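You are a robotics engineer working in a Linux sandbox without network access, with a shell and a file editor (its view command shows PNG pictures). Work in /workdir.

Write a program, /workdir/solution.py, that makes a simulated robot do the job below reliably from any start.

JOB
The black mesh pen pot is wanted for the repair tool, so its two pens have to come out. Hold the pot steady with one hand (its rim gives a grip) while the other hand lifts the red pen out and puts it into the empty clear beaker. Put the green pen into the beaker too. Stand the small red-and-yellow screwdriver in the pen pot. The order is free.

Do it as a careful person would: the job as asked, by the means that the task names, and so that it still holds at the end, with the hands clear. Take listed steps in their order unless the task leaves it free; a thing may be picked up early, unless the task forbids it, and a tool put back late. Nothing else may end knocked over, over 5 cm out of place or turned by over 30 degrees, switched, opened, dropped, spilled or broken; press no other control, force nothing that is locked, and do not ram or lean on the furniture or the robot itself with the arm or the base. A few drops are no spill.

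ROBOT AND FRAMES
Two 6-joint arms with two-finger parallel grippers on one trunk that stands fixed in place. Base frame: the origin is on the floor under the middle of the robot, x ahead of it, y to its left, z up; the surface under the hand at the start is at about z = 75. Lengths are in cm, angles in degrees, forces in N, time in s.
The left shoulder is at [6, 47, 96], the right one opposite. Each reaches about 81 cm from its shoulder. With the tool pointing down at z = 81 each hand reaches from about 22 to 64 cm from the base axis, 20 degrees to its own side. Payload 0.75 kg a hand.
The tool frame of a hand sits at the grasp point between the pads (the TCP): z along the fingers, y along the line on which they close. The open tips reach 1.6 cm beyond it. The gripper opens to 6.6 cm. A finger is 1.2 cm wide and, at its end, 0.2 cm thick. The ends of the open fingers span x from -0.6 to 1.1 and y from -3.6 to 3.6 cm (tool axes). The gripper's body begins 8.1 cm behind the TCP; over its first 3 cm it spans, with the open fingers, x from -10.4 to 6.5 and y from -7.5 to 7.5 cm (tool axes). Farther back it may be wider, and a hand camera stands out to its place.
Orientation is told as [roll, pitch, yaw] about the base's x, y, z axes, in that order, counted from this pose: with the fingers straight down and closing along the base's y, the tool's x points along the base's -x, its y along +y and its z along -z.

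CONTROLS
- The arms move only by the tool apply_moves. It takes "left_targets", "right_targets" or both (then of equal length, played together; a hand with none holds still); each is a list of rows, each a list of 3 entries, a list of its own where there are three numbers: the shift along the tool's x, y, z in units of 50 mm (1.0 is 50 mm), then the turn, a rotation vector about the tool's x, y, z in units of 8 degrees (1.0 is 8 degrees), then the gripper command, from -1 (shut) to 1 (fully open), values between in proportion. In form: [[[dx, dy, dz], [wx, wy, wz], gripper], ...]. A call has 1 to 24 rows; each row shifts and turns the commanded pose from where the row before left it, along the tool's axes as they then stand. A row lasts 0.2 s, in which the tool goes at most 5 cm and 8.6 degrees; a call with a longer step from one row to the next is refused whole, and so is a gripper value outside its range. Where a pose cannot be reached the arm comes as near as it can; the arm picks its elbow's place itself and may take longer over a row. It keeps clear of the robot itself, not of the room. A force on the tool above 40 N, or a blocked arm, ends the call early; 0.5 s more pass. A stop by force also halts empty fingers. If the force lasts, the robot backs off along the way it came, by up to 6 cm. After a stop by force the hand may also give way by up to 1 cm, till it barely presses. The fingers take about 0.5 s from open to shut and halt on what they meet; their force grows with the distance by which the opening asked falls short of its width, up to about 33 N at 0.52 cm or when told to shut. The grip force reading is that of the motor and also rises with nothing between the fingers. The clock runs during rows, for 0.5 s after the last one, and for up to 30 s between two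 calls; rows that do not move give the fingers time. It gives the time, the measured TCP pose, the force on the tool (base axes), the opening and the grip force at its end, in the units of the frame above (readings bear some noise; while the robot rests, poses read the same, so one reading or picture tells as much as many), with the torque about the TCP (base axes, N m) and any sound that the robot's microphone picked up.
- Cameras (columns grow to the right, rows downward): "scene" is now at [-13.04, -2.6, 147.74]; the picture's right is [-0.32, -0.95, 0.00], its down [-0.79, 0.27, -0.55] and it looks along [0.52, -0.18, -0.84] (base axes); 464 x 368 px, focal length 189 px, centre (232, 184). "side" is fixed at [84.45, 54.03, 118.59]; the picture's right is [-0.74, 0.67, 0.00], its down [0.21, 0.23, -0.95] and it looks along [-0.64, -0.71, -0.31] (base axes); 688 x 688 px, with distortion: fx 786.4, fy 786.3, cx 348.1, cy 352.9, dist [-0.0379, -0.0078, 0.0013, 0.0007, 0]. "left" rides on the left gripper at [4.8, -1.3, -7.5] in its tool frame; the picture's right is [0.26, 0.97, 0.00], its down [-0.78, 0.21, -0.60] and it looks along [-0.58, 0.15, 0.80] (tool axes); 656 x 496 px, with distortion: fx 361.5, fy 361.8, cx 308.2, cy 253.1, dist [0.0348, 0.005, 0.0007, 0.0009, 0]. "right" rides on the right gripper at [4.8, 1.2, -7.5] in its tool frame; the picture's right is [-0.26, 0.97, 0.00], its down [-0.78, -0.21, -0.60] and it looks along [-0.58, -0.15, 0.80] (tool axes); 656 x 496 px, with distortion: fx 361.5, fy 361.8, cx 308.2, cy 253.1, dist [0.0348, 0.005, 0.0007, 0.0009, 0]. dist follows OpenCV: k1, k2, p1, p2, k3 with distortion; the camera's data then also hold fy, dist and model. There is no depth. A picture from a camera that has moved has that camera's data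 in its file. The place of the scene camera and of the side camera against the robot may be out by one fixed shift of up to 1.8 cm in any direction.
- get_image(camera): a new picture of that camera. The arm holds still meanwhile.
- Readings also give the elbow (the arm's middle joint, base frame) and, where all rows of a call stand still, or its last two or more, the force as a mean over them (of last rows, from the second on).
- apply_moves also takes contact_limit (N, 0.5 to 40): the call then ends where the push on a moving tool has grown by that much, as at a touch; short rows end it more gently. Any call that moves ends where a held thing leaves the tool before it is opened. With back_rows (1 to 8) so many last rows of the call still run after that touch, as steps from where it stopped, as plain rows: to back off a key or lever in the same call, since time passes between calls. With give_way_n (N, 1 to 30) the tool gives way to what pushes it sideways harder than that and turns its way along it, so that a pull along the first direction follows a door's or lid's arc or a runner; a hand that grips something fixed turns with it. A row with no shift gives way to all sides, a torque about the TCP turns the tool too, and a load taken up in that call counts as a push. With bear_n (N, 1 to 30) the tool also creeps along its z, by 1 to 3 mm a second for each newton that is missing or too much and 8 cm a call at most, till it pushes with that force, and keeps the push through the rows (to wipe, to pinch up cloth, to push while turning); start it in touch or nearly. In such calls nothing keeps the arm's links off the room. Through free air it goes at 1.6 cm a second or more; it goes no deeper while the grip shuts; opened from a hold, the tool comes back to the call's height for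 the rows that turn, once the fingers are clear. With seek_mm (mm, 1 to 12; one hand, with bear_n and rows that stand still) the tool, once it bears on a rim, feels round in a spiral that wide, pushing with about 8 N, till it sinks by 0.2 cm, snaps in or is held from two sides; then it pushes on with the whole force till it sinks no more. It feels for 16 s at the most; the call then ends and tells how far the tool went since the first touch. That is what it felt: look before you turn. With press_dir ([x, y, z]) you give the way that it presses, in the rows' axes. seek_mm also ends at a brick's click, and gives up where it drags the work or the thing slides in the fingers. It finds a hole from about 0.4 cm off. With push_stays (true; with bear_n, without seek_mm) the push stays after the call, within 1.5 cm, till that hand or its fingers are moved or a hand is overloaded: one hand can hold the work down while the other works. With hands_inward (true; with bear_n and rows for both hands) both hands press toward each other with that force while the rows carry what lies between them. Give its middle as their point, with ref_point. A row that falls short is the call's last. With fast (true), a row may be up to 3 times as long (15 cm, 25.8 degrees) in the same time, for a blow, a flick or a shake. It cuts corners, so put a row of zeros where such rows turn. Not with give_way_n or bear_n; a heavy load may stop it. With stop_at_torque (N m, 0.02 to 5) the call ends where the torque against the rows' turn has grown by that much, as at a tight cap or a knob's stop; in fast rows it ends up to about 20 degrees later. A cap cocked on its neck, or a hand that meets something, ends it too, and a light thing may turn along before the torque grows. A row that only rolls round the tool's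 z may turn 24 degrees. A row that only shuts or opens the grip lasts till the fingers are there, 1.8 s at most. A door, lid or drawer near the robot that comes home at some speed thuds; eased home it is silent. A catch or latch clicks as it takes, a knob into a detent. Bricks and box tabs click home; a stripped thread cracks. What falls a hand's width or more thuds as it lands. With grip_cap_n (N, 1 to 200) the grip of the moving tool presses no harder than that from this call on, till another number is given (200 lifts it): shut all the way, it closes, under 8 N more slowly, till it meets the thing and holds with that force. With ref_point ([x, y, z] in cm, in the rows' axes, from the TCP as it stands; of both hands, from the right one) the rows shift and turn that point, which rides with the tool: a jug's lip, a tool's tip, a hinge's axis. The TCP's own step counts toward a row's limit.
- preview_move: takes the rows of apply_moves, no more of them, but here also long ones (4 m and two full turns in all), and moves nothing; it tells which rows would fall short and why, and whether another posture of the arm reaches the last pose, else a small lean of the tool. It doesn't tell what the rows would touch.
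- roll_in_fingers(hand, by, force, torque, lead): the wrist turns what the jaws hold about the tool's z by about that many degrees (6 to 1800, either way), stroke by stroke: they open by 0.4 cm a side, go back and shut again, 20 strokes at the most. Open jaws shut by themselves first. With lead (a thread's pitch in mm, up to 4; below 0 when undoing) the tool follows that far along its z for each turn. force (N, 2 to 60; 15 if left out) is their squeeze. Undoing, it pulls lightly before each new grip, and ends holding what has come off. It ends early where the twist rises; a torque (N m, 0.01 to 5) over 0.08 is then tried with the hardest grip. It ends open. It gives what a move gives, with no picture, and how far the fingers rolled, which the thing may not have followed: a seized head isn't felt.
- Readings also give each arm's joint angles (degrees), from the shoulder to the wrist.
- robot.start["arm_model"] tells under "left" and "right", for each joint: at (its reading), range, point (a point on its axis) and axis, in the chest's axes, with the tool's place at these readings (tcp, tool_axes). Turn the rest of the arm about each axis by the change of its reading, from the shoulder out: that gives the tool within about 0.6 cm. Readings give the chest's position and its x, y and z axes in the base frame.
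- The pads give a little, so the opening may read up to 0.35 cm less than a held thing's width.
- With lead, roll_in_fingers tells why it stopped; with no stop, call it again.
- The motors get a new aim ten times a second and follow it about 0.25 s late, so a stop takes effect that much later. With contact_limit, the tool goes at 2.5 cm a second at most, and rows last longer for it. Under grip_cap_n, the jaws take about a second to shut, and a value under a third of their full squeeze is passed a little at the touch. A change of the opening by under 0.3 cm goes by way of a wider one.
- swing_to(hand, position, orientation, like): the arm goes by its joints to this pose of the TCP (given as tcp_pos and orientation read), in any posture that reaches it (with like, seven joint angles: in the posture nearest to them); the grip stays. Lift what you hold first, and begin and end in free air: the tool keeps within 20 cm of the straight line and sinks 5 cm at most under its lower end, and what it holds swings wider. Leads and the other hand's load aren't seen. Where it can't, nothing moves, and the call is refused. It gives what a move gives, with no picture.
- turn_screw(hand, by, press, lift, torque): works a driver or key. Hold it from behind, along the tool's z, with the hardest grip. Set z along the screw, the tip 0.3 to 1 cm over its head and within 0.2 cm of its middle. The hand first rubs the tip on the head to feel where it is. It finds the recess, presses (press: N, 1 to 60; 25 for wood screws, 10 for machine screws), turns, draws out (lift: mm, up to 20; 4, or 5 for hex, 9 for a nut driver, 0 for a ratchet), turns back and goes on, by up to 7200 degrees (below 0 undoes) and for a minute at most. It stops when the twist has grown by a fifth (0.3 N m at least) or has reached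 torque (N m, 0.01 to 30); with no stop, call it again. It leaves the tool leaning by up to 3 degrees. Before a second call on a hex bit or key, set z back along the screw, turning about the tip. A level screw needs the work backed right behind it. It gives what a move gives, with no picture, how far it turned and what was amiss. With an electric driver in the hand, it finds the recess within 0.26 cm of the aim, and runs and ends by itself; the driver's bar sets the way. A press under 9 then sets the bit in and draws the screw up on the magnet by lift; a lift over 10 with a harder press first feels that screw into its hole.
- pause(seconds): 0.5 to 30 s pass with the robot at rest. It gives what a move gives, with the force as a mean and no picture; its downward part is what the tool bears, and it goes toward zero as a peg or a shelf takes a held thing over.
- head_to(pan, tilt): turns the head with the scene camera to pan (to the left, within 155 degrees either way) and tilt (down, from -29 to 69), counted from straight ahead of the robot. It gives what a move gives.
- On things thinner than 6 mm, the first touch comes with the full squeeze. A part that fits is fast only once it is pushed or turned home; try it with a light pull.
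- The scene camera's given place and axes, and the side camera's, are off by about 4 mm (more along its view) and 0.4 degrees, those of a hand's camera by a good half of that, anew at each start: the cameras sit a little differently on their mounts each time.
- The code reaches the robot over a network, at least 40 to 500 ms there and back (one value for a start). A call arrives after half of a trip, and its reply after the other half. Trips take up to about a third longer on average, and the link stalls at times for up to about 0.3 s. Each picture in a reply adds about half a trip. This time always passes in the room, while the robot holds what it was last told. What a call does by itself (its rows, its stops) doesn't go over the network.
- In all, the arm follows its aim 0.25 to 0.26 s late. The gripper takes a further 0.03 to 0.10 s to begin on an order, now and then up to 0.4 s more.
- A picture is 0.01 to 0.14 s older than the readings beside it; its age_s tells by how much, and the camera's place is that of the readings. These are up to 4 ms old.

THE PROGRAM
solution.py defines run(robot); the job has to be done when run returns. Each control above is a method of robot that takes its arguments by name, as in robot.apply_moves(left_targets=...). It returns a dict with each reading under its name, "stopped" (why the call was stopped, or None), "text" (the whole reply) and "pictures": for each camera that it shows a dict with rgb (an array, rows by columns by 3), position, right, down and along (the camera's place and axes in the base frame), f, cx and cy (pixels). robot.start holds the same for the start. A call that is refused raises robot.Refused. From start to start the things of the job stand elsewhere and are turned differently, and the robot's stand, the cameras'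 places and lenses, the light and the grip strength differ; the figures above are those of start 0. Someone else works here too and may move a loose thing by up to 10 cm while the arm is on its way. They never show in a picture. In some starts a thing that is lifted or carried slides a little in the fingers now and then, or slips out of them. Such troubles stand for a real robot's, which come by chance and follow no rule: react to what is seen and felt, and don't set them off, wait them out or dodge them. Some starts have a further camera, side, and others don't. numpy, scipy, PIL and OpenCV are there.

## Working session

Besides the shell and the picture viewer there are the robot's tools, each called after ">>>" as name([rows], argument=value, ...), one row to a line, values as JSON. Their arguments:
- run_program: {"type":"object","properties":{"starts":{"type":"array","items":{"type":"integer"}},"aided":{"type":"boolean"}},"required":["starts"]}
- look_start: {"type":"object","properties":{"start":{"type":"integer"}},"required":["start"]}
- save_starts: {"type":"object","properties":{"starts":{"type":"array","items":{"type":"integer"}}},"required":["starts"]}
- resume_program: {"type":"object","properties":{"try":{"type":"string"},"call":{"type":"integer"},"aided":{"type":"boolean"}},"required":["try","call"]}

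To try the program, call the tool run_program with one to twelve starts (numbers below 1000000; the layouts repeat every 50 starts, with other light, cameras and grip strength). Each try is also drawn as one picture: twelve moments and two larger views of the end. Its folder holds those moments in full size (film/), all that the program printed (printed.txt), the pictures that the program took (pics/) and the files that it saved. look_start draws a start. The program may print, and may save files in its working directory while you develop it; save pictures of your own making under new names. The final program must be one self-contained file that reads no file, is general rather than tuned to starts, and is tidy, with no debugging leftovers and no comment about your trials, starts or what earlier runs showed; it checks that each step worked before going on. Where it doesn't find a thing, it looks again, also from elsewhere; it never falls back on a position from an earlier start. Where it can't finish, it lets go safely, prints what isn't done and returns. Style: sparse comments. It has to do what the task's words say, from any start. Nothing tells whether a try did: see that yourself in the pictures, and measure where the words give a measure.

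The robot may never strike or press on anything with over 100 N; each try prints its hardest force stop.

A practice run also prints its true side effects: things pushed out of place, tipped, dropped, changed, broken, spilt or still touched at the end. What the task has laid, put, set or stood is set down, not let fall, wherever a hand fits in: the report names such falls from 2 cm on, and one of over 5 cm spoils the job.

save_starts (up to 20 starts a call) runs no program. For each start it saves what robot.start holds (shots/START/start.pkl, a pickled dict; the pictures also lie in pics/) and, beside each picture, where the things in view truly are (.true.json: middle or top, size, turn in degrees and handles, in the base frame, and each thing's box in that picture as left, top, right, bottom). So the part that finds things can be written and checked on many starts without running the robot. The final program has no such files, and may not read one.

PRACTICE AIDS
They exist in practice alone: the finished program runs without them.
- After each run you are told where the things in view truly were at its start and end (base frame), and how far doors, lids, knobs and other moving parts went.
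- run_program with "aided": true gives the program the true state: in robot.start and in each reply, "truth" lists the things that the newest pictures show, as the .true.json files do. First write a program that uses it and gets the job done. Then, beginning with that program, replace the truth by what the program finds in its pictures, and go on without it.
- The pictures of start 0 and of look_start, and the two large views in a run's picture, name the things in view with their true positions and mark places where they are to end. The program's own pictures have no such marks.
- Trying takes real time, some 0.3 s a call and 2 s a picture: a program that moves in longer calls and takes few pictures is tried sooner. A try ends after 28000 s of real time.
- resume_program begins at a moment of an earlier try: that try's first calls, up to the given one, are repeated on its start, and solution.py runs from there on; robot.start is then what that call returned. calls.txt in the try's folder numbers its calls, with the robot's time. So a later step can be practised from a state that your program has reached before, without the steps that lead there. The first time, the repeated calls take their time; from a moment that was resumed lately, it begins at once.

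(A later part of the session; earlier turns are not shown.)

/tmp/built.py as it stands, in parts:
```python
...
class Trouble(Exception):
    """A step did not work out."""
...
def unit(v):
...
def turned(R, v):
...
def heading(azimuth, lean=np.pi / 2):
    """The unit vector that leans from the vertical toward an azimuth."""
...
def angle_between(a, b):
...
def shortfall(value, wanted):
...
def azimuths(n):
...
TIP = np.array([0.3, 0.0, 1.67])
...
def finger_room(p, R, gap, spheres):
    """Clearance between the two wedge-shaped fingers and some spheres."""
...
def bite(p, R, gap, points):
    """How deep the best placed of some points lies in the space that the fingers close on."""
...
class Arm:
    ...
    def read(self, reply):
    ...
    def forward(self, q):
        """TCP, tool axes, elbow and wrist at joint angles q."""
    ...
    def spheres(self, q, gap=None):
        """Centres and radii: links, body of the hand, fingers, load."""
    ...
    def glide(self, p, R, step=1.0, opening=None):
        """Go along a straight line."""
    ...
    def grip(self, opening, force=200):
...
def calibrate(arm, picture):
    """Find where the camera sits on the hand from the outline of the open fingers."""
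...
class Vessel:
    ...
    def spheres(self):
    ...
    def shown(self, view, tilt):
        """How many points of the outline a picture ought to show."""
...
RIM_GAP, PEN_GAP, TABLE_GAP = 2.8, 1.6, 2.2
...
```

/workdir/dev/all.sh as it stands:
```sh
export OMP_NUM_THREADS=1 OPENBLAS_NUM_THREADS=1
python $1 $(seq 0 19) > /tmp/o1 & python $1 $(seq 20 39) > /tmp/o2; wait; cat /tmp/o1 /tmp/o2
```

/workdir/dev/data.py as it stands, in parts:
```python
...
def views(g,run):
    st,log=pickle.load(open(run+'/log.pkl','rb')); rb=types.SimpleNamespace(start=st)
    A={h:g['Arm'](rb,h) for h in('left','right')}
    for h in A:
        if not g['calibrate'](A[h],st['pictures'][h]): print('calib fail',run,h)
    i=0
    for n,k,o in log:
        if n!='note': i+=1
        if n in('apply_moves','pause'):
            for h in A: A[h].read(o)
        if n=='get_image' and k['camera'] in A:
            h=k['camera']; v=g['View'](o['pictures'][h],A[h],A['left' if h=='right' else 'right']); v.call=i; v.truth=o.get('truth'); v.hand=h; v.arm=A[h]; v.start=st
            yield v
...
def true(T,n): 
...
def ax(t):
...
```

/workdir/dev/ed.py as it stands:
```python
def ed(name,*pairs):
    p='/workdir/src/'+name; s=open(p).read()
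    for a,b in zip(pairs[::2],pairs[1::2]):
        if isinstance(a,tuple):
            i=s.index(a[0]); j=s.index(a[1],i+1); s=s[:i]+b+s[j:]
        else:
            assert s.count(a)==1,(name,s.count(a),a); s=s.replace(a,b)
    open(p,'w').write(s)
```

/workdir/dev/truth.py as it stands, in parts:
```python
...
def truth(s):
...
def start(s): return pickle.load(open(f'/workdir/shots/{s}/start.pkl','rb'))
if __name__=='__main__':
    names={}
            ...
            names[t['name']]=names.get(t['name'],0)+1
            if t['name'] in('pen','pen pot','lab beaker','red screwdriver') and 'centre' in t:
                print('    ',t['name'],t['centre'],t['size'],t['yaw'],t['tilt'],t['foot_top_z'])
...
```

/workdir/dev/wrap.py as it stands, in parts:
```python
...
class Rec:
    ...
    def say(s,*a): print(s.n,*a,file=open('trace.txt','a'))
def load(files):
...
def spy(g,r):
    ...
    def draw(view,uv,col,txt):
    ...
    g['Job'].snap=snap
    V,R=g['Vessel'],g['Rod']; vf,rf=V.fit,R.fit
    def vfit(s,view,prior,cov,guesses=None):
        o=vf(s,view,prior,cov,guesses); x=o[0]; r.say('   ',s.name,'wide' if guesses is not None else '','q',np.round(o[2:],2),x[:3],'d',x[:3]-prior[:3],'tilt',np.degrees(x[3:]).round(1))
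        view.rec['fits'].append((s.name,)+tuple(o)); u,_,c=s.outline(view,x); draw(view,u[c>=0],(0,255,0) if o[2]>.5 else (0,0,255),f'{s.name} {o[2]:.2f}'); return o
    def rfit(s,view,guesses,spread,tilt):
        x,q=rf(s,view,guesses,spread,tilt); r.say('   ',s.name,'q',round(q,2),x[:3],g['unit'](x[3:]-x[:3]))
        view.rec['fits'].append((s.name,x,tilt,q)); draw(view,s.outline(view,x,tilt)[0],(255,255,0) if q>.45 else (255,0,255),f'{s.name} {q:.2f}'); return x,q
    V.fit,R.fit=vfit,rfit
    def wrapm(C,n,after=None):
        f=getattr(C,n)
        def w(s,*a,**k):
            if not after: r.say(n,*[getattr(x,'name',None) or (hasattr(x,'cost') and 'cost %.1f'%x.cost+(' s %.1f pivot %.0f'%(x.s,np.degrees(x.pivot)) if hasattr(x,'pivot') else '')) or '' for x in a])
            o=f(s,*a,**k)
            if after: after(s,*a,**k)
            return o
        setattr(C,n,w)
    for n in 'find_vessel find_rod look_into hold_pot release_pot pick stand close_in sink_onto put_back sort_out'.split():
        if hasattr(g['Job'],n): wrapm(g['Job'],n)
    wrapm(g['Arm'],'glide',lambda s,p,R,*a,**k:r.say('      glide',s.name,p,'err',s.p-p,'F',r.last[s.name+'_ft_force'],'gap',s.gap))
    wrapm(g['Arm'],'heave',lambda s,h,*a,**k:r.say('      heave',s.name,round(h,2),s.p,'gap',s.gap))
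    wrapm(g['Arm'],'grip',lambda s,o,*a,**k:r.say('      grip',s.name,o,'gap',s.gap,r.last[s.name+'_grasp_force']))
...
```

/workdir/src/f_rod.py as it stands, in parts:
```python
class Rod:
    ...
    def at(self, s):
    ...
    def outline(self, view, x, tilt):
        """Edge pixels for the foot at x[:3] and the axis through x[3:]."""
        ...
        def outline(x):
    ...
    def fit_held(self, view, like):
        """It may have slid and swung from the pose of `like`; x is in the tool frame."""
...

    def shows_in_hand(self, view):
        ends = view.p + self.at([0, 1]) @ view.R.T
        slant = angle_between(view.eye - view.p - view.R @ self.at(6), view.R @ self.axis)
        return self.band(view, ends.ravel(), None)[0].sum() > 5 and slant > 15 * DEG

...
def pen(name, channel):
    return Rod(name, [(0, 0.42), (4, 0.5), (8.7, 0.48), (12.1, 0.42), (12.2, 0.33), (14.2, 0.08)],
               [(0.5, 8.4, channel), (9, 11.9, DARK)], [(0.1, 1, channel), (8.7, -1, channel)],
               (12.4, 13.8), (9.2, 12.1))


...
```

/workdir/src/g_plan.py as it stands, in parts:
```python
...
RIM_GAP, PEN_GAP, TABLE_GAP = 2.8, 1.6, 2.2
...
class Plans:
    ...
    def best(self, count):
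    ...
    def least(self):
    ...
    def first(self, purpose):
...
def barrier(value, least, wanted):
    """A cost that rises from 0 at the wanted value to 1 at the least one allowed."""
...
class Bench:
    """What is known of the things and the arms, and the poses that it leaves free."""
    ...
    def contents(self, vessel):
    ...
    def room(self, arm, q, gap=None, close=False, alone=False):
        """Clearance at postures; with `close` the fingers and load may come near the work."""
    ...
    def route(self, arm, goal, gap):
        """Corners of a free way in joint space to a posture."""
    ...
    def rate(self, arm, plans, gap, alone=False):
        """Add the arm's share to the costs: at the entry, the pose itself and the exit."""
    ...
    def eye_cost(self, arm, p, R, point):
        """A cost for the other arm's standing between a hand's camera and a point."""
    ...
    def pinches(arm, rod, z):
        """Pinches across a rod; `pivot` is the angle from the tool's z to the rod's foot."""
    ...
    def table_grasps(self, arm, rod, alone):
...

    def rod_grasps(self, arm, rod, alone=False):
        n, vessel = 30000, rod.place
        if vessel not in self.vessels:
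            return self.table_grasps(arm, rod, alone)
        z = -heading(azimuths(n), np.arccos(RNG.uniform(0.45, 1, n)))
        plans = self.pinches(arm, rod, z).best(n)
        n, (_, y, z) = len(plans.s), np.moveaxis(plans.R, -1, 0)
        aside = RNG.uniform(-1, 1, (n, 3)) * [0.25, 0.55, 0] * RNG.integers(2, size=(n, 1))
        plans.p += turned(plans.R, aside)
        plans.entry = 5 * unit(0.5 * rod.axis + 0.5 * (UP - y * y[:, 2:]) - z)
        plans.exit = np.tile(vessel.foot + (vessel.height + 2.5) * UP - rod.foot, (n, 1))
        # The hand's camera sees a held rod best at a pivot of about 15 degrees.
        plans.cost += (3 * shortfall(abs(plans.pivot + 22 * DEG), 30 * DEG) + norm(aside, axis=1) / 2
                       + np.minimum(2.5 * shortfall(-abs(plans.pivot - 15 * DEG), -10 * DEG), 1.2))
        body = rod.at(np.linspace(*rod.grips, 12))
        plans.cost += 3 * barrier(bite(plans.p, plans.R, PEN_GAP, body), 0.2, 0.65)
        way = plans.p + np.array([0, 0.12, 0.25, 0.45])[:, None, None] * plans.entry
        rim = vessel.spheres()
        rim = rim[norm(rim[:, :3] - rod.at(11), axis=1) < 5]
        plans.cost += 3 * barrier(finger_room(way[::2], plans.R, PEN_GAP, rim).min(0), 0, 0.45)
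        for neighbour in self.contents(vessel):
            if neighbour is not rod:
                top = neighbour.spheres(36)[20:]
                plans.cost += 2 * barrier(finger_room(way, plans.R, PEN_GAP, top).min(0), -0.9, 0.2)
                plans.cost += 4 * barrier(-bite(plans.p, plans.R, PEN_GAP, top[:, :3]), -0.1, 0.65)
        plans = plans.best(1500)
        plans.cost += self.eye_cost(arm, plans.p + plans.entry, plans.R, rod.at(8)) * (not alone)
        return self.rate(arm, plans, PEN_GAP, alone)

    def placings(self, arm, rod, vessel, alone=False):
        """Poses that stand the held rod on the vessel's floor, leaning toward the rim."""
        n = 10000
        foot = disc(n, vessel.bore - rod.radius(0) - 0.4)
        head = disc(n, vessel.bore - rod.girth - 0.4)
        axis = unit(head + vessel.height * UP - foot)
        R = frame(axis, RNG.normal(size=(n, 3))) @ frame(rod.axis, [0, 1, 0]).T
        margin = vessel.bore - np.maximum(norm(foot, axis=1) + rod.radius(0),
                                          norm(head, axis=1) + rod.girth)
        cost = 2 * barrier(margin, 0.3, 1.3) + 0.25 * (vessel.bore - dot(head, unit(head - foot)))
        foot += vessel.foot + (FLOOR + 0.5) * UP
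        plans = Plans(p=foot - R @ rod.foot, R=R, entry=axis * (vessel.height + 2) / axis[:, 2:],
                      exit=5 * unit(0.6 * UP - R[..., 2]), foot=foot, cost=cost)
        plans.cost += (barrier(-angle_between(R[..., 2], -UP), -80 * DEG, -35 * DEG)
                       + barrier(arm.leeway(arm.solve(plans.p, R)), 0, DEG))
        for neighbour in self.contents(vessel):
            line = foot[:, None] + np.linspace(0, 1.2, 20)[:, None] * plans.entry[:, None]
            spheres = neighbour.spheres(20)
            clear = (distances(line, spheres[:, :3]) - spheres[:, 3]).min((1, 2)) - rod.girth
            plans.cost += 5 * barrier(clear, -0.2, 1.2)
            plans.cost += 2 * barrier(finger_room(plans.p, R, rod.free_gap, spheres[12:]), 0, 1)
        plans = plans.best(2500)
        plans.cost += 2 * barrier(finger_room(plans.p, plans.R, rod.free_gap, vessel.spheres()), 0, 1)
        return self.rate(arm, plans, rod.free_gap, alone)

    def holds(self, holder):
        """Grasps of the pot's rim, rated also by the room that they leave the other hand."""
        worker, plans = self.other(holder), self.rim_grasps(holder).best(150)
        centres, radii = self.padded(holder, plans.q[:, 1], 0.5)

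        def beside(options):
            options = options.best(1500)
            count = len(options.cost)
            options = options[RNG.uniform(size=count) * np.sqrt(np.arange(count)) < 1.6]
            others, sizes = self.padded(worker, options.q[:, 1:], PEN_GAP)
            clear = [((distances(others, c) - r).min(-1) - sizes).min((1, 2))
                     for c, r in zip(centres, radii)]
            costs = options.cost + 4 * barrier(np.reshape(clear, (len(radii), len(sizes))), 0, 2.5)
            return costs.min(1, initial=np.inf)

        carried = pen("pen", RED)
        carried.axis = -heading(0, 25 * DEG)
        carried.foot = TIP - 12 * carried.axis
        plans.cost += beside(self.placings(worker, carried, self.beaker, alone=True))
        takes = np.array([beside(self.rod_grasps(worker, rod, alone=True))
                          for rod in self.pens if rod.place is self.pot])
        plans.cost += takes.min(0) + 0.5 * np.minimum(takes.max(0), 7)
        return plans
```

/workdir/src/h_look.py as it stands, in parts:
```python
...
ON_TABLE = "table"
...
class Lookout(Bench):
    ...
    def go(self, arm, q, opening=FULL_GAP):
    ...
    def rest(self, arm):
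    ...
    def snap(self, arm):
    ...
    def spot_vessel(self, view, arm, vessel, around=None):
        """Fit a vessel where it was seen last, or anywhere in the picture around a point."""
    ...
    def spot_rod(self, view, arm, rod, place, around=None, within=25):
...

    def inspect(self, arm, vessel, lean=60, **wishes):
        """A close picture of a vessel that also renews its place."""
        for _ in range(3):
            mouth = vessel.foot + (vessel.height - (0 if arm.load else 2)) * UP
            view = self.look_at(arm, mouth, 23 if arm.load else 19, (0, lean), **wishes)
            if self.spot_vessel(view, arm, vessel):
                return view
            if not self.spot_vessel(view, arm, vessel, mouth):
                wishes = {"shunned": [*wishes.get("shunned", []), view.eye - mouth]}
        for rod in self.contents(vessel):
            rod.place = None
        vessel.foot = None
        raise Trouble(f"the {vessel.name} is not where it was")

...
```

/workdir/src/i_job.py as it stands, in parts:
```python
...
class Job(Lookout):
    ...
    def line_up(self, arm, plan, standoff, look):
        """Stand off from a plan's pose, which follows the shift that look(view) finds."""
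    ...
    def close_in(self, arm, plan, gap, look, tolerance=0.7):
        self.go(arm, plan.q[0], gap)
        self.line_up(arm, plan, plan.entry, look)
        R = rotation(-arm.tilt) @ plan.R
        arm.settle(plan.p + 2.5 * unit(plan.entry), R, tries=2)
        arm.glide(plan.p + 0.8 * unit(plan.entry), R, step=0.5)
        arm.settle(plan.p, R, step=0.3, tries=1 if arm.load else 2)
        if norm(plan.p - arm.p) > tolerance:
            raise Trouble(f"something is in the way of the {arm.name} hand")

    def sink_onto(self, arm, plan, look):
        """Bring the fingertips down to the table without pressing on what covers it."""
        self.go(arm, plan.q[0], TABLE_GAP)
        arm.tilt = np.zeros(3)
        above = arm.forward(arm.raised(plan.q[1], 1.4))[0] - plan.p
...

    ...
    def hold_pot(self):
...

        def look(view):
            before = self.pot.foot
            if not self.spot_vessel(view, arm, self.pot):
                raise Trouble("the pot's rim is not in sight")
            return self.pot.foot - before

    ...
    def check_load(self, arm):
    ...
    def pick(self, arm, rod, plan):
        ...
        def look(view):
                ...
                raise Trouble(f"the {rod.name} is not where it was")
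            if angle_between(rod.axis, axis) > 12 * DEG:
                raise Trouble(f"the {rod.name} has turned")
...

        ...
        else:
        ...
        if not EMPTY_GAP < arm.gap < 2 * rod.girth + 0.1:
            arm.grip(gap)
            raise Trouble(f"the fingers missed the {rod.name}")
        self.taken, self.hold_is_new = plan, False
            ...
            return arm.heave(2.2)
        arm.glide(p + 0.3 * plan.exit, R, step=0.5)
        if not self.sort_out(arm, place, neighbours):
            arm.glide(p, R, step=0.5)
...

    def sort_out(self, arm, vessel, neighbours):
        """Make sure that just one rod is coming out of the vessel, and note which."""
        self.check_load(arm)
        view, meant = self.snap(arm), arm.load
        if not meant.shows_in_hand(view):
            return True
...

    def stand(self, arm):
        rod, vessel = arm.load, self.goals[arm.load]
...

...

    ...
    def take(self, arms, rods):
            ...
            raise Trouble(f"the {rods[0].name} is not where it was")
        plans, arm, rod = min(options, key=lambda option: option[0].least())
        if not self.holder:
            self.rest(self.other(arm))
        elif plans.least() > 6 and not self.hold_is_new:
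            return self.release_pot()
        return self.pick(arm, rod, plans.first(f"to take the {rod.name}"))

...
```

```bash
cd /workdir/dev; cat > e1.py <<'E'
from ed import ed
ed('g_plan.py',
('    def rod_grasps','    def placings'),
'''    def rod_grasps(self, arm, rod, alone=False):
        n, vessel = 40000, rod.place
        if vessel not in self.vessels:
            return self.table_grasps(arm, rod, alone)
        z = -heading(azimuths(n), np.arccos(RNG.uniform(0.45, 1, n)))
        plans = self.pinches(arm, rod, z)
        aside = RNG.uniform(-1, 1, (n, 3)) * [0.3, 0.6, 0] * RNG.choice([0, 1, 1], (n, 1))
        y, steep = plans.R[..., 1], RNG.choice([0, 0.4, 1, 3], (n, 1))
        plans.p += turned(plans.R, aside)
        plans.entry = 5 * unit(rod.axis + steep * (UP - y * y[:, 2:]))
        plans.exit = np.tile(vessel.foot + (vessel.height + 2.5) * UP - rod.foot, (n, 1))
        # The hand's camera sees a held rod best at a pivot of about 15 degrees.
        plans.cost += (3 * shortfall(abs(plans.pivot + 22 * DEG), 30 * DEG) + norm(aside, axis=1) / 2
                       + np.minimum(2.5 * shortfall(-abs(plans.pivot - 15 * DEG), -10 * DEG), 1.2))
        body = rod.at(np.linspace(*rod.grips, 12))
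        plans.cost += 4 * barrier(bite(plans.p, plans.R, PEN_GAP, body), 0.1, 0.65)
        rim = vessel.spheres()
        rim = rim[norm(rim[:, :3] - rod.at(11), axis=1) < 4]
        plans = plans[finger_room(plans.p, plans.R, PEN_GAP, rim) > 0].best(n)
        way = plans.p + np.array([0, 0.12, 0.25, 0.45])[:, None, None] * plans.entry
        swept = -bite(way, plans.R, PEN_GAP, rim[:, :3]) - rim[0, 3]
        clear = np.minimum(finger_room(way, plans.R, PEN_GAP, rim), swept)
        plans.cost += 3 * barrier(clear.min(0), -0.05, 0.45)
        for other in self.contents(vessel):
            top = other.spheres(36)[20:]
            plans.cost += barrier(finger_room(plans.p + plans.entry, plans.R, PEN_GAP, top), 0.3, 1.5)
            if other is not rod:
                # A finger that comes down along a neighbour just wedges it aside.
                weight = 0.7 + 8 * angle_between(plans.entry, other.axis)
                plans.cost += weight * barrier(finger_room(way, plans.R, PEN_GAP, top).min(0), -1, 0.2)
                plans.cost += 4 * barrier(-bite(way, plans.R, PEN_GAP, top[:, :3]).max(0), 0, 0.65)
        plans = plans.best(1500)
        plans.cost += self.eye_cost(arm, plans.p + plans.entry, plans.R, rod.at(8)) * (not alone)
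        return self.rate(arm, plans, PEN_GAP, alone)

''')
E
python e1.py; cat > tplan.py <<'E'
from data import *
from truth import start,truth
import os
g=wrap.load(sorted(glob.glob('/workdir/src/[a-g]_*.py'))); globals().update(g)
import time
TOUCHING=int(os.environ.get('T',0))
def setq(a,q): a.q=q; a.p,a.R=a.forward(q)[:2]
def touch(B):
    a,b=B.pens; m=(a.at(11.2)+b.at(11.2))/2; d=unit(a.at(11.2)-b.at(11.2)); o=unit((m-B.pot.foot)*[1,1,0]); m=m+o*(3.12-norm((m-B.pot.foot)[:2]))
    a.axis=unit(m+.46*d-a.foot); b.axis=unit(m-.46*d-b.foot)
def bench(s):
    st=start(s); T=truth(s); B=Bench(types.SimpleNamespace(start=st))
    for a in(B.left,B.right): calibrate(a,st['pictures'][a.name])
    for v,n in((B.pot,'pen pot'),(B.beaker,'lab beaker')): v.foot=np.r_[true(T,n)[0]['centre'][:2],75]
    pens=true(T,'pen'); a=ax(pens[0]); pens.sort(key=lambda t:np.cross(a,t['centre'])[2])
    for r,t in zip(B.pens,pens): r.axis=ax(t); r.foot=t['centre']-7.1*r.axis; r.place=B.pot
    t=true(T,'red screwdriver')[0]; r=B.driver; r.axis=ax(t); r.foot=t['centre']-5.1*r.axis; r.place='table'
    if TOUCHING==2: touch(B)
    return B
def take(a,r,pl):
    r.foot,r.axis=pl.R.T@(r.foot-pl.p),pl.R.T@r.axis; r.place=a; a.load=r; setq(a,pl.q[2]); a.gap=1
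def put(a,r,pl,v):
    r.foot,r.axis=pl.p+pl.R@r.foot,pl.R@r.axis; r.place=v; a.load=None; setq(a,pl.q[2])
    d=unit(r.axis*[1,1,0]); r.foot=v.foot-2.6*d+.5*UP; r.axis=unit(5.2*d+9*UP)
sl=lambda pl:int(angle_between(pl.R[:,2],-UP)/DEG)
pv=lambda r:int(np.arctan2(-r.axis[0],-r.axis[2])/DEG)
if __name__=='__main__':
  for s in map(int,sys.argv[1:]) if sys.argv[1:] else range(40):
    B=bench(s); L,Rr=B.left,B.right; t0=time.time(); o=f'{s:2d} {B.pot.foot[:2].round()} az{np.arctan2(*B.pens[0].axis[1::-1])/DEG:4.0f} '
    try:
        H=None
        while B.contents(B.pot):
            if H:
                r=B.contents(B.pot)[0]; pl=B.rod_grasps(W,r)
            if not H or pl.least()>6:
                for a,k in((L,-1),(Rr,1)): setq(a,np.array([20*k,-8,88,0,92,20*k])*DEG)
                h,H=min(((B.holds(a),a) for a in(Rr,L)),key=lambda e:e[0].least()); h=h.first('hold'); W=B.other(H)
                B.route(H,h.q[0],2.8); setq(H,h.q[1]); H.gap=.5; o+='H%s %.1f |'%(H.name[0],h.cost)
                if TOUCHING==1 and len(B.contents(B.pot))==2: touch(B)
                pl,r=min(((B.rod_grasps(W,r),r) for r in B.contents(B.pot)),key=lambda e:e[0].least())
            pl=pl.first('pen'); B.route(W,pl.q[0],1.6); e=int(angle_between(pl.entry,r.axis)/DEG); tw=int(np.arccos(abs(pl.R[:,1]@unit(np.cross(UP,r.axis))))/DEG)
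            rm=B.room(W,pl.q,PEN_GAP,True).min(); take(W,r,pl); o+=' %s %.1f sl%d pv%d s%.1f e%d tw%d rm%.1f'%(r.name[0],pl.cost,sl(pl),pv(r),pl.s,e,tw,rm)
            pl=B.placings(W,r,B.beaker).first('place'); B.route(W,pl.q[0],1); put(W,r,pl,B.beaker); o+=' P%.1f |'%(pl.cost)
        setq(L,np.array([-10,-5,85,0,90,-10])*DEG); r=B.driver
        pl=B.rod_grasps(Rr,r).first('sd'); take(Rr,r,pl); o+=' SD %.1f'%(pl.cost)
        pl=B.placings(Rr,r,B.pot).first('sdplace'); o+=' P%.1f'%(pl.cost)
    except Trouble as e: o+=' !!! '+str(e)
    print(o,'t%.0f'%(time.time()-t0),flush=True)
E
time T=1 sh all.sh tplan.py
```

```text
 0 [23. -2.] az 169 Hr 5.0 | g 6.0 sl18 pv25 s12.0 e14 tw33 rm2.2 P0.7 | r 2.9 sl11 pv22 s12.1 e0 tw6 rm1.8 P1.7 | SD 0.7 P1.2 t7
 1 [29.  2.] az  71 Hr 4.7 | r 5.9 sl15 pv18 s12.0 e16 tw0 rm2.5 P0.6 | g 2.6 sl13 pv20 s12.1 e9 tw0 rm1.9 P1.7 | SD 0.7 P1.3 t6
 2 [27. -8.] az 139 Hr 5.1 | r 6.7 sl53 pv19 s12.1 e0 tw12 rm1.9 P0.6 | g 3.1 sl47 pv13 s11.9 e25 tw10 rm2.7 P1.7 | SD 0.6 P1.0 t5
 3 [ 25. -11.] az 117 Hr 5.9 | r 5.4 sl32 pv25 s12.1 e3 tw66 rm2.4 P0.6 | g 4.1 sl30 pv3 s12.1 e24 tw19 rm2.9 P1.8 | SD 0.7 P1.1 t5
 4 [27. -6.] az -82 Hl 7.4 | g 6.3 sl44 pv12 s12.1 e0 tw34 rm3.6 P1.1 | r 3.5 sl60 pv27 s12.0 e25 tw0 rm3.0 P2.8 | SD 0.7 P1.4 t7
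 5 [ 30. -10.] az  17 Hl 7.5 | g 5.9 sl12 pv21 s12.1 e9 tw5 rm1.6 P1.5 | r 2.5 sl12 pv21 s12.0 e25 tw5 rm2.1 P4.5 | SD 0.6 P1.0 t6
 6 [ 28. -16.] az  72 Hr 5.2 | g 5.9 sl27 pv30 s12.0 e15 tw53 rm1.6 P0.6 | r 3.1 sl52 pv18 s12.0 e25 tw4 rm3.2 P1.8 | SD 0.7 P1.2 t4
 7 [ 28. -14.] az -69 Hl 6.6 | g 5.9 sl13 pv22 s12.1 e0 tw11 rm1.6 P1.9 | r 2.7 sl26 pv6 s12.1 e25 tw0 rm2.9 !!! no free pose place t6
 8 [24. -5.] az -61 Hl 6.0 | r 6.6 sl18 pv16 s12.1 e0 tw16 rm1.0 P0.8 | g 2.9 sl29 pv4 s12.0 e0 tw6 rm2.8 P4.8 | SD 0.6 P1.0 t6
 9 [30. -1.] az 154 Hr 5.2 | r 6.5 sl13 pv20 s12.0 e16 tw5 rm2.1 P0.6 | g 2.5 sl15 pv19 s12.1 e0 tw8 rm2.4 P1.8 | SD 0.8 P1.1 t5
10 [26. -4.] az  64 Hr 5.0 | r 5.8 sl14 pv19 s12.0 e9 tw2 rm1.7 P0.5 | g 2.5 sl16 pv17 s12.1 e16 tw2 rm2.5 P1.6 | SD 0.6 P0.9 t5
11 [25.  3.] az 118 Hr 6.7 | r 6.7 sl18 pv15 s12.1 e0 tw10 rm2.2 P0.6 | g 4.9 sl26 pv15 s12.1 e6 tw48 rm2.7 P1.8 | SD 0.6 P1.0 t6
12 [27. -9.] az 135 Hr 5.3 | r 5.5 sl45 pv11 s12.0 e0 tw7 rm3.4 P0.6 | g 2.9 sl28 pv5 s12.1 e9 tw5 rm2.6 P1.6 | SD 0.6 P1.2 t4
13 [30.  6.] az -90 Hl 6.3 | r 6.7 sl16 pv18 s12.1 e25 tw10 rm2.1 P2.2 | g 3.8 sl53 pv19 s11.9 e9 tw7 rm2.9 P7.0 | SD 0.8 P1.4 t4
14 [ 27. -17.] az -29 Hl 5.6 | r 6.0 sl14 pv20 s12.1 e9 tw8 rm1.5 P0.7 | g 3.1 sl17 pv16 s12.0 e9 tw1 rm2.0 P2.2 | SD 0.7 P0.9 t5
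15 [25.  2.] az-105 Hl 6.0 | r 7.4 sl27 pv5 s12.0 e0 tw6 rm3.3 P1.5 | g 4.8 sl28 pv8 s12.1 e18 tw45 rm3.5 P4.4 | SD 0.6 P1.0 t4
16 [ 26. -11.] az 157 Hr 5.1 | r 5.8 sl9 pv24 s12.0 e0 tw0 rm2.1 P0.8 | g 3.1 sl15 pv19 s12.0 e9 tw12 rm2.4 P2.0 | SD 0.8 P1.0 t4
17 [ 27. -15.] az-160 Hl 8.6 | r 6.6 sl40 pv8 s12.1 e8 tw28 rm2.1 P4.5 | g 3.0 sl52 pv18 s12.0 e0 tw6 rm2.0 P5.6 | SD 0.9 P1.6 t5
18 [27. -9.] az-169 Hr 6.8 | g 6.8 sl14 pv27 s12.0 e0 tw26 rm1.9 P0.7 | r 4.2 sl15 pv30 s12.1 e14 tw28 rm1.9 P1.7 | SD 0.7 P0.9 t4
19 [32. -5.] az  78 Hr 5.0 | g 6.5 sl10 pv24 s12.0 e0 tw3 rm1.6 P0.6 | r 2.5 sl14 pv19 s12.1 e16 tw9 rm2.6 P1.8 | SD 0.7 P0.8 t4
20 [ 28. -18.] az -67 Hl 6.1 | g 6.2 sl16 pv17 s12.0 e16 tw2 rm2.0 P1.0 | r 2.8 sl17 pv16 s12.1 e0 tw4 rm2.0 P2.9 | SD 0.8 P1.4 t7
21 [32.  3.] az -59 Hl 5.8 | r 5.9 sl19 pv15 s12.1 e9 tw15 rm3.3 P2.8 | g 2.9 sl14 pv19 s12.1 e0 tw8 rm1.7 P6.0 | SD 0.8 P1.2 t5
22 [35. -3.] az -64 Hl 11.3 | g 5.7 sl13 pv21 s12.1 e9 tw8 rm2.1 !!! no free pose place t5
23 [ 27. -14.] az -12 Hl 8.8 | g 6.8 sl22 pv12 s12.1 e16 tw11 rm2.9 !!! no free pose place t5
24 [25. -8.] az -52 Hl 6.4 | r 6.3 sl47 pv14 s12.1 e16 tw15 rm3.3 P0.8 | g 3.4 sl15 pv21 s12.1 e8 tw22 rm1.7 P2.0 | SD 0.5 P1.0 t7
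25 [ 24. -14.] az  46 Hr 6.4 | r 7.0 sl46 pv12 s12.0 e16 tw0 rm1.8 P0.7 | g 4.2 sl25 pv17 s12.1 e6 tw49 rm2.2 P1.8 | SD 0.8 P1.1 t4
26 [ 32. -14.] az  97 Hr 4.9 | g 6.6 sl36 pv38 s12.1 e4 tw63 rm2.7 P0.6 | r 3.5 sl20 pv23 s12.1 e20 tw38 rm2.3 P1.9 | SD 0.7 P1.2 t4
27 [ 31. -14.] az 102 Hr 5.5 | g 7.1 sl17 pv28 s12.1 e21 tw32 rm1.9 P0.7 | r 3.3 sl26 pv7 s11.9 e16 tw8 rm3.0 P1.8 | SD 0.8 P1.4 t4
28 [ 36. -16.] az-112 Hl 11.9 | g 6.4 sl50 pv18 s12.0 e0 tw32 rm2.9 P3.8 | r 3.9 sl45 pv12 s12.1 e0 tw11 rm1.9 !!! no free pose place t4
29 [26. -6.] az  -6 Hl 6.2 | g 6.8 sl16 pv26 s12.1 e0 tw29 rm1.3 P0.5 | r 2.7 sl4 pv30 s12.1 e9 tw6 rm1.6 P1.5 | SD 0.6 P1.1 t7
30 [26. -4.] az-123 Hl 6.5 | g 6.7 sl23 pv24 s12.1 e6 tw45 rm2.8 P1.1 | r 4.0 sl21 pv22 s12.1 e0 tw39 rm2.7 P4.1 | SD 1.0 P1.6 t6
31 [ 27. -13.] az 160 Hr 5.1 | r 5.4 sl43 pv10 s11.9 e9 tw8 rm2.8 P0.7 | g 3.1 sl51 pv17 s12.0 e25 tw3 rm2.2 P1.8 | SD 0.6 P0.8 t4
32 [32.  5.] az -11 Hr 6.6 | r 5.7 sl12 pv26 s12.1 e0 tw20 rm1.8 P0.8 | g 3.5 sl5 pv35 s12.1 e16 tw9 rm1.4 P1.8 | SD 0.7 P1.0 t5
33 [32. -7.] az-111 Hl 8.5 | r 6.9 sl2 pv31 s12.0 e0 tw3 rm1.4 P1.5 | g 4.5 sl20 pv16 s12.0 e14 tw29 rm1.8 !!! no free pose place t5
34 [28. -3.] az   6 Hr 8.2 | g 7.1 sl29 pv38 s12.0 e10 tw50 rm1.5 P0.6 | r 5.4 sl33 pv23 s12.0 e0 tw72 rm1.3 P1.8 | SD 0.7 P0.9 t6
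35 [ 28. -10.] az-132 Hl 7.5 | r 7.3 sl21 pv12 s12.0 e9 tw9 rm0.9 P1.7 | g 3.2 sl9 pv25 s12.0 e16 tw9 rm1.6 P3.8 | SD 0.8 P1.2 t5
36 [ 24. -16.] az-163 Hl 8.0 | r 6.5 sl10 pv24 s12.0 e25 tw10 rm1.9 P1.3 | g 3.1 sl13 pv20 s12.1 e25 tw4 rm2.6 P5.5 | SD 0.9 P1.1 t5
37 [29. -3.] az-101 Hl 7.4 | r 6.2 sl5 pv29 s12.0 e0 tw8 rm1.7 P1.2 | g 3.2 sl20 pv19 s12.1 e21 tw33 rm3.5 P6.1 | SD 0.9 P0.9 t5
38 [25.  6.] az -91 Hr 10.2 | g 11.4 sl52 pv-77 s12.0 e20 tw37 rm1.1 P1.2 |Hr 13.3 | r 6.3 sl31 pv42 s12.1 e17 tw50 rm1.1 P1.8 | SD 0.6 P0.9 t7
39 [ 31. -18.] az -10 Hl 6.9 | r 5.7 sl19 pv13 s12.1 e9 tw1 rm3.4 P2.1 | g 2.5 sl12 pv21 s12.1 e16 tw1 rm2.0 P4.1 | SD 0.8 P1.1 t4
real	1m49.510s
user	3m17.646s
sys	0m13.954s
```

```bash
cd /workdir/dev; cat > e1.py <<'E'
from ed import ed
ed('g_plan.py',
'''        body = rod.at(np.linspace(*rod.grips, 12))
''','''        body = rod.at(np.linspace(*rod.grips, 12) + 0.25)
''',
'3 * barrier(clear.min(0), -0.05, 0.45)','2 * barrier(clear.min(0), -0.05, 0.4)',
'''        plans.cost += beside(self.placings''','''        plans.cost += 2 * beside(self.placings''')
ed('f_rod.py','(9.2, 12.1))','(9.2, 12.3))')
E
python e1.py; python - <<'E'
s=open('tplan.py').read()
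s=s.replace("""            pl=B.placings(W,r,B.beaker).first('place');""","""            pl=B.placings(W,r,B.beaker)
            if pl.least()>9:
                k=1 if H is Rr else -1; setq(H,np.array([20*k,-8,88,0,92,20*k])*DEG); H=None; pl=B.placings(W,r,B.beaker); o+=' LETGO'
            pl=pl.first('place');""").replace("""B.contents(B.pot)),key=lambda e:e[0].least())""","""B.contents(B.pot)),key=lambda e:e[0].least()+(e[1].name[0]=='g'))""")
open('tplan.py','w').write(s)
E
T=1 sh all.sh tplan.py | sed 's/| SD.*//'
```

```text
 0 [23. -2.] az 169 Hr 4.0 | r 4.8 sl30 pv23 s12.2 e4 tw62 rm2.0 P0.6 | g 1.5 sl22 pv11 s12.2 e9 tw10 rm2.3 P1.8 
 1 [29.  2.] az  71 Hr 3.8 | r 5.5 sl18 pv15 s12.3 e25 tw3 rm2.2 P0.6 | g 1.5 sl23 pv10 s12.3 e0 tw17 rm2.9 P1.7 
 2 [27. -8.] az 139 Hr 4.0 | r 4.4 sl22 pv24 s12.3 e18 tw44 rm2.2 P0.6 | g 1.5 sl16 pv17 s12.3 e9 tw11 rm1.9 P1.7 
 3 [ 25. -11.] az 117 Hr 4.0 | r 4.7 sl30 pv20 s12.3 e12 tw63 rm2.4 P0.6 | g 2.0 sl26 pv9 s12.2 e0 tw30 rm3.1 P1.7 
 4 [27. -6.] az -82 Hl 5.8 | r 5.1 sl47 pv14 s12.1 e9 tw2 rm2.5 P1.1 | g 2.2 sl22 pv11 s12.3 e0 tw8 rm1.4 P3.3 
 5 [ 30. -10.] az  17 Hl 5.5 | r 4.9 sl24 pv21 s12.1 e6 tw49 rm2.1 P0.7 | g 1.9 sl23 pv15 s12.3 e13 tw36 rm2.3 P4.2 
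 6 [ 28. -16.] az  72 Hr 4.2 | r 5.0 sl24 pv8 s12.0 e0 tw4 rm2.8 P0.6 | g 1.3 sl25 pv11 s12.3 e21 tw35 rm3.7 P1.7 
 7 [ 28. -14.] az -69 Hl 7.4 | r 4.8 sl16 pv18 s12.2 e8 tw18 rm2.1 P1.0 | g 1.6 sl20 pv16 s12.3 e23 tw27 rm3.8 P4.1 
 8 [24. -5.] az -61 Hl 4.5 | r 5.4 sl42 pv9 s12.3 e0 tw11 rm4.7 P0.9 | g 1.5 sl20 pv16 s12.3 e15 tw26 rm2.3 P2.7 
 9 [30. -1.] az 154 Hr 4.1 | r 4.9 sl27 pv29 s12.2 e15 tw53 rm1.5 P0.6 | g 1.4 sl23 pv10 s12.3 e0 tw0 rm2.5 P1.6 
10 [26. -4.] az  64 Hr 3.8 | r 5.0 sl19 pv14 s12.2 e0 tw9 rm1.8 P0.5 | g 1.2 sl22 pv11 s12.3 e16 tw13 rm2.7 P1.6 
11 [25.  3.] az 118 Hr 4.2 | r 4.5 sl31 pv27 s12.3 e11 tw64 rm2.4 P0.6 | g 3.0 sl26 pv10 s12.1 e13 tw39 rm3.0 P1.8 
12 [27. -9.] az 135 Hr 4.2 | r 4.5 sl30 pv23 s12.1 e7 tw64 rm2.8 P0.6 | g 1.7 sl19 pv18 s12.2 e22 tw27 rm2.0 P1.7 
13 [30.  6.] az -90 Hl 7.9 | r 5.1 sl7 pv30 s12.3 e0 tw12 rm2.4 P1.8 | g 1.6 sl16 pv21 s12.3 e15 tw22 rm2.5 P6.0 
14 [ 27. -17.] az -29 Hl 4.7 | r 4.7 sl34 pv34 s12.3 e7 tw63 rm1.5 P0.9 | g 1.7 sl18 pv20 s12.3 e8 tw28 rm2.1 P2.2 
15 [25.  2.] az-105 Hl 4.6 | r 4.9 sl36 pv23 s12.3 e5 tw78 rm3.0 P0.9 | g 2.3 sl30 pv20 s12.3 e7 tw62 rm3.2 P2.9 
16 [ 26. -11.] az 157 Hr 4.2 | r 4.9 sl30 pv22 s12.3 e12 tw63 rm3.1 P0.7 | g 1.4 sl23 pv11 s12.3 e0 tw19 rm3.5 P1.9 
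17 [ 27. -15.] az-160 Hl 6.8 | r 5.2 sl23 pv23 s12.2 e11 tw46 rm1.8 P1.1 | g 1.5 sl15 pv18 s12.3 e16 tw5 rm2.1 P2.9 
18 [27. -9.] az-169 Hr 4.5 | r 4.7 sl23 pv24 s12.2 e11 tw47 rm2.3 P0.8 | g 2.2 sl26 pv19 s12.3 e0 tw51 rm3.0 P1.7 
19 [32. -5.] az  78 Hr 3.9 | r 5.2 sl48 pv15 s12.0 e0 tw14 rm3.4 P0.6 | g 1.7 sl44 pv10 s12.3 e9 tw8 rm3.2 P1.6 
20 [ 28. -18.] az -67 Hl 6.2 | r 4.9 sl22 pv11 s12.2 e0 tw12 rm3.3 P0.9 | g 1.6 sl12 pv21 s12.2 e0 tw6 rm2.1 P3.0 
21 [32.  3.] az -59 Hl 5.3 | r 4.9 sl35 pv23 s12.2 e4 tw75 rm3.8 P1.1 | g 1.9 sl14 pv24 s12.3 e8 tw21 rm1.9 P4.5 
22 [35. -3.] az -64 Hr 10.5 | g 10.0 sl57 pv-82 s12.1 e20 tw39 rm1.3 P1.4 |Hr 13.8 | r 8.9 sl42 pv-74 s9.5 e24 tw16 rm0.0 P4.1 
23 [ 27. -14.] az -12 Hr 8.4 | g 8.2 sl55 pv-62 s12.3 e9 tw68 rm1.3 P0.9 | r 5.2 sl49 pv59 s12.3 e12 tw61 rm1.0 P2.2 
24 [25. -8.] az -52 Hl 4.6 | r 4.9 sl30 pv2 s12.2 e0 tw9 rm2.3 P0.8 | g 1.4 sl26 pv7 s12.3 e25 tw0 rm2.5 P2.7 
25 [ 24. -14.] az  46 Hr 4.5 | g 4.5 sl29 pv23 s12.2 e4 tw59 rm2.6 P0.7 | r 2.2 sl41 pv7 s12.3 e24 tw15 rm1.8 P1.9 
26 [ 32. -14.] az  97 Hr 3.8 | g 4.3 sl31 pv26 s12.2 e4 tw64 rm2.5 P0.6 | r 1.8 sl23 pv12 s12.2 e15 tw22 rm2.5 P1.8 
27 [ 31. -14.] az 102 Hr 4.0 | r 4.9 sl33 pv25 s12.3 e3 tw69 rm2.6 P0.6 | g 1.6 sl25 pv7 s12.3 e16 tw0 rm2.9 P1.6 
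28 [ 36. -16.] az-112 Hr 11.0 | r 9.3 sl63 pv80 s12.3 e15 tw54 rm1.9 P1.3 |Hr 16.1 | g 6.4 sl62 pv-75 s12.3 e8 tw62 rm1.3 P3.1 
29 [26. -6.] az  -6 Hl 4.8 | r 4.9 sl20 pv12 s12.2 e0 tw5 rm1.5 P0.5 | g 1.6 sl23 pv11 s12.2 e9 tw10 rm1.9 P1.5 
30 [26. -4.] az-123 Hl 5.7 | r 6.0 sl38 pv15 s12.2 e0 tw85 rm3.3 P1.2 | g 1.9 sl18 pv21 s12.3 e0 tw30 rm3.1 P3.8 
31 [ 27. -13.] az 160 Hr 4.2 | r 5.0 sl27 pv25 s12.2 e15 tw53 rm1.8 P0.7 | g 1.8 sl26 pv7 s12.2 e9 tw8 rm2.3 P1.8 
32 [32.  5.] az -11 Hr 5.3 | r 6.1 sl14 pv36 s12.2 e8 tw24 rm1.4 P0.7 | g 2.2 sl10 pv37 s12.3 e9 tw16 rm1.6 P1.9 
33 [32. -7.] az-111 Hr 8.5 | r 7.8 sl46 pv63 s12.3 e16 tw50 rm2.1 P0.8 | g 5.2 sl61 pv63 s12.2 e1 tw78 rm1.2 P2.2 
34 [28. -3.] az   6 Hr 5.4 | r 5.7 sl15 pv24 s12.2 e0 tw26 rm2.2 P0.7 | g 2.3 sl22 pv31 s12.2 e7 tw41 rm3.0 P1.8 
35 [ 28. -10.] az-132 Hr 7.3 | r 7.3 sl39 pv51 s12.3 e15 tw54 rm3.3 P0.7 | g 3.3 sl39 pv43 s12.3 e0 tw64 rm2.8 P1.9 
36 [ 24. -16.] az-163 Hr 6.7 | r 6.1 sl43 pv39 s12.3 e6 tw77 rm2.0 P0.7 | g 3.3 sl44 pv29 s12.3 e0 tw86 rm2.4 P2.0 
37 [29. -3.] az-101 Hl 6.8 | r 5.2 sl34 pv29 s12.2 e6 tw67 rm4.1 P1.3 | g 1.9 sl22 pv14 s12.3 e14 tw29 rm4.3 P7.8 
38 [25.  6.] az -91 Hr 8.5 | r 9.0 sl32 pv-51 s12.3 e19 tw41 rm0.8 P0.8 |Hr 12.4 | g 4.4 sl42 pv65 s12.2 e20 tw39 rm1.2 P2.5 
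39 [ 31. -18.] az -10 Hl 6.9 | r 4.5 sl33 pv31 s12.2 e11 tw64 rm2.0 P1.3 | g 1.3 sl13 pv20 s12.3 e16 tw8 rm2.1 P5.8 
```

```bash
cd /workdir/runs; for r in 008_start1 009_start1 010_start*; do echo $r; awk '/pick .* pen/{p=1} /pick .* screw/{p=0} p&&/pick|grip|stand|left the/{print} p&&/glide/{g=$NF; if(g<1.0) printf "%s ",g}' $r/trace.txt | cut -c1-150 | head -24; done
```

```text
008_start1
009_start1
24 pick left red pen cost 1.3
35       grip left 0 gap 0.76 32.3
35 PRINT grip gap 0.76 s 12.438220585393438
0.76 37 stand left
0.76 0.76 0.76 0.76 0.76 0.76 49       grip left 1.9 gap 1.86 0.0
52 pick left green pen cost 1.1
62       grip left 0 gap 0.76 32.6
62 PRINT grip gap 0.76 s 12.148021742494977
0.76 64 stand left
0.71 0.71 0.71 0.71 0.71 0.71 78       grip left 1.9 gap 1.91 0.0
82       grip right 2.8 gap 2.83 0.0
010_start0
30 pick right green pen cost 1.0
36       grip left 2.8 gap 2.81 0.2
59       grip right 0 gap 0.63 28.0
61 pick left red pen cost 1.2
73 pick left red pen cost 1.2
88       grip left 0 gap 0.67 33.5
0.67 89 stand left
0.44 0.44 0.44 0.44 0.44 100       grip left 1.9 gap 1.96 0.1
108       grip right 2.8 gap 2.81 0.0
127       grip right 0 gap 0.63 27.9
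129 pick left red pen cost 1.1
134 pick left red pen cost 1.0
143       grip left 0 gap 0.78 33.3
0.78 144 stand left
0.78 0.78 0.78 0.78 0.78 0.78 0.78 0.78 161       grip left 1.9 gap 1.89 0.1
165       grip right 2.8 gap 2.81 0.0
010_start1
27 pick left green pen cost 1.0
35 pick left green pen cost 1.2
45       grip left 0 gap 0.64 33.3
0.64 46 stand left
0.64 0.67 54 stand left
0.67 0.67 0.67 0.67 64       grip left 1.9 gap 1.86 0.0
80       grip right 2.8 gap 2.81 0.0
101       grip right 0 gap 0.71 12.4
103 pick left green pen cost 1.2
112       grip left 0 gap 0.0 24.8
113       grip left 1.6 gap 1.61 0.1
115       grip right 2.8 gap 2.83 0.0
134       grip right 0 gap 0.62 29.5
136 pick left green pen cost 1.0
147       grip left 0 gap 0.71 32.9
0.71 148 stand left
0.71 0.71 0.71 0.71 0.71 161       grip left 1.9 gap 1.91 0.0
165       grip right 2.8 gap 2.83 0.1
010_start2
30 pick left red pen cost 1.4
41 pick left green pen cost 1.5
45       grip right 2.8 gap 2.84 0.1
61       grip right 0 gap 0.49 13.8
65 pick left green pen cost 1.2
71 pick left green pen cost 1.3
79 pick left red pen cost 5.2
89       grip right 2.8 gap 2.79 0.0
106       grip right 0 gap 0.6 14.2
112 pick left green pen cost 1.2
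120 pick left red pen cost 1.1
127 pick left red pen cost 1.1
132 pick left green pen cost 1.2
135       grip right 2.8 gap 2.81 0.1
154       grip right 0 gap 0.46 13.7
161 pick left green pen cost 1.6
164       grip right 2.8 gap 2.76 0.0
182       grip right 0 gap 0.67 14.0
185 pick left green pen cost 1.2
192 pick left green pen cost 1.5
195       grip right 2.8 gap 2.77 0.0
213       grip right 0 gap 0.51 13.6
220       grip right 2.8 gap 2.81 0.1
237       grip right 0 gap 0.58 13.2
010_start3
48 pick right red pen cost 0.6
62       grip right 0 gap 0.5 14.5
70 pick left red pen cost 1.3
74 pick left green pen cost 1.2
78 pick left green pen cost 1.3
85 pick left green pen cost 1.4
89       grip right 2.8 gap 2.82 0.1
106       grip right 0 gap 0.47 13.3
112       grip right 2.8 gap 2.79 0.1
129       grip right 0 gap 0.56 13.5
137 pick left green pen cost 1.2
143 pick left red pen cost 1.2
154       grip left 0 gap 0.65 33.0
0.65 155 stand left
0.56 0.5 0.5 0.5 0.47 166       grip left 1.9 gap 1.89 0.0
171 pick left green pen cost 1.1
182       grip left 0 gap 0.78 32.9
0.78 183 stand left
0.78 0.78 0.78 0.78 0.71 194       grip left 1.9 gap 1.92 0.0
198       grip right 2.8 gap 2.76 0.0
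```

```bash
cd /workdir/dev; cat > e1.py <<'E'
from ed import ed
ed('f_rod.py','(9.2, 12.3))','(9.2, 12.2))')
ed('i_job.py',
('        def look(view):\n            point, axis','            if angle_between(rod.axis, axis) > 12'),
'''        def look(view):
            point, axis = rod.at(plan.s), rod.axis
            if not self.follow_rod(view, arm, rod):
                raise Trouble(f"the {rod.name} is not where it was")
''',
'''            arm.grip(gap)
            raise Trouble(f"the fingers missed''','''            arm.grip(max(gap, arm.gap + 0.9))
            raise Trouble(f"the fingers missed''',
('        arm.glide(p + 0.3 * plan.exit','    def stand'),
'''        arm.glide(p + 0.6 * plan.exit, R, step=0.6)
        if not self.sort_out(arm, place, neighbours):
            arm.glide(p + 0.03 * plan.exit, R, step=0.5)
            arm.grip(gap)
            rod.place, arm.load, arm.way_out = place, None, p + plan.entry
            rod.foot, rod.axis = p + plan.R @ rod.foot, plan.R @ rod.axis
            raise Trouble("both pens came up together")

    def sort_out(self, arm, vessel, neighbours):
        """Make sure that just one rod is coming out of the vessel, and note which."""
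        self.check_load(arm)
        view, meant, held = self.snap(arm), arm.load, []
        for rod in [meant] + neighbours:
            x, quality = rod.fit_held(view, meant)
            if quality > 0.45 and abs(norm(x[:3] - TIP) - norm(meant.foot - TIP)) < 1.5:
                held.append((rod, x))
        if len(held) == 1:
            arm.load, x = held[0]
            meant.foot, meant.axis, meant.place = arm.load.foot, arm.load.axis, vessel
            arm.load.put(x, arm)
        return len(held) < 2

''',
'if not self.sort_out(arm, place, neighbours):','if neighbours and not self.sort_out(arm, place, neighbours):',
'''        self.check_load(arm)
        self.spot_rod(self.snap(arm), arm, rod, arm)
''','''        if not self.holder:
            self.rest(self.other(arm))
        self.check_load(arm)
        self.spot_rod(self.snap(arm), arm, rod, arm)
''',
'''        plans, arm, rod = min(options, key=lambda option: option[0].least())
''','''        plans, arm, rod = min(options, key=lambda option: option[0].least() + rods.index(option[2]))
''',
'''        self.go(arm, plan.q[0], TABLE_GAP)
''','''        self.go(arm, plan.q[0], 2 * TABLE_GAP)
''',
'''        self.line_up(arm, plan, plan.entry, look)
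        self.line_up(arm, plan, above, look)
''','''        self.line_up(arm, plan, plan.entry, look)
        arm.opening = TABLE_GAP
        self.line_up(arm, plan, above, look)
''')
ed('f_rod.py',('    def shows_in_hand','    def put'),'')
ed('h_look.py','''    def inspect(''','''    def follow_rod(self, view, arm, rod):
        """Renew the pose of a rod that ought to be about where it was."""
        if rod.place is ON_TABLE:
            rod.place = None
            return self.spot_rod(view, arm, rod, ON_TABLE, rod.at(7), 6)
        if not self.spot_vessel(view, arm, rod.place) and rod.place.shown(view, arm.tilt) > 45:
            return False
        track(view, self.contents(rod.place), arm.tilt, 0.25)
        return track(view, [rod], arm.tilt, 0.08) > 0.3

    def inspect(''')
E
python e1.py; python - <<'E'
s=open('wrap.py').read()
s=s.replace("""    V.fit,R.fit=vfit,rfit
""","""    V.fit,R.fit=vfit,rfit
    tk=g['track']
    def track(view,rods,tilt,spread):
        a=rods[0].at(11.5); q=tk(view,rods,tilt,spread); r.say('    track',len(rods),rods[0].name,'q',round(q,2),'tool shift',(rods[0].at(11.5)-a)@view.R)
        if spread<.2: x=rods[0].at([0,11]).ravel(); view.rec['fits'].append((rods[0].name,x,tilt,q)); draw(view,rods[0].outline(view,x,tilt)[0],(255,255,0),f'track {q:.2f}')
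        return q
    g['track']=track
""")
open('wrap.py','w').write(s)
E
```

```text
(no output)
```

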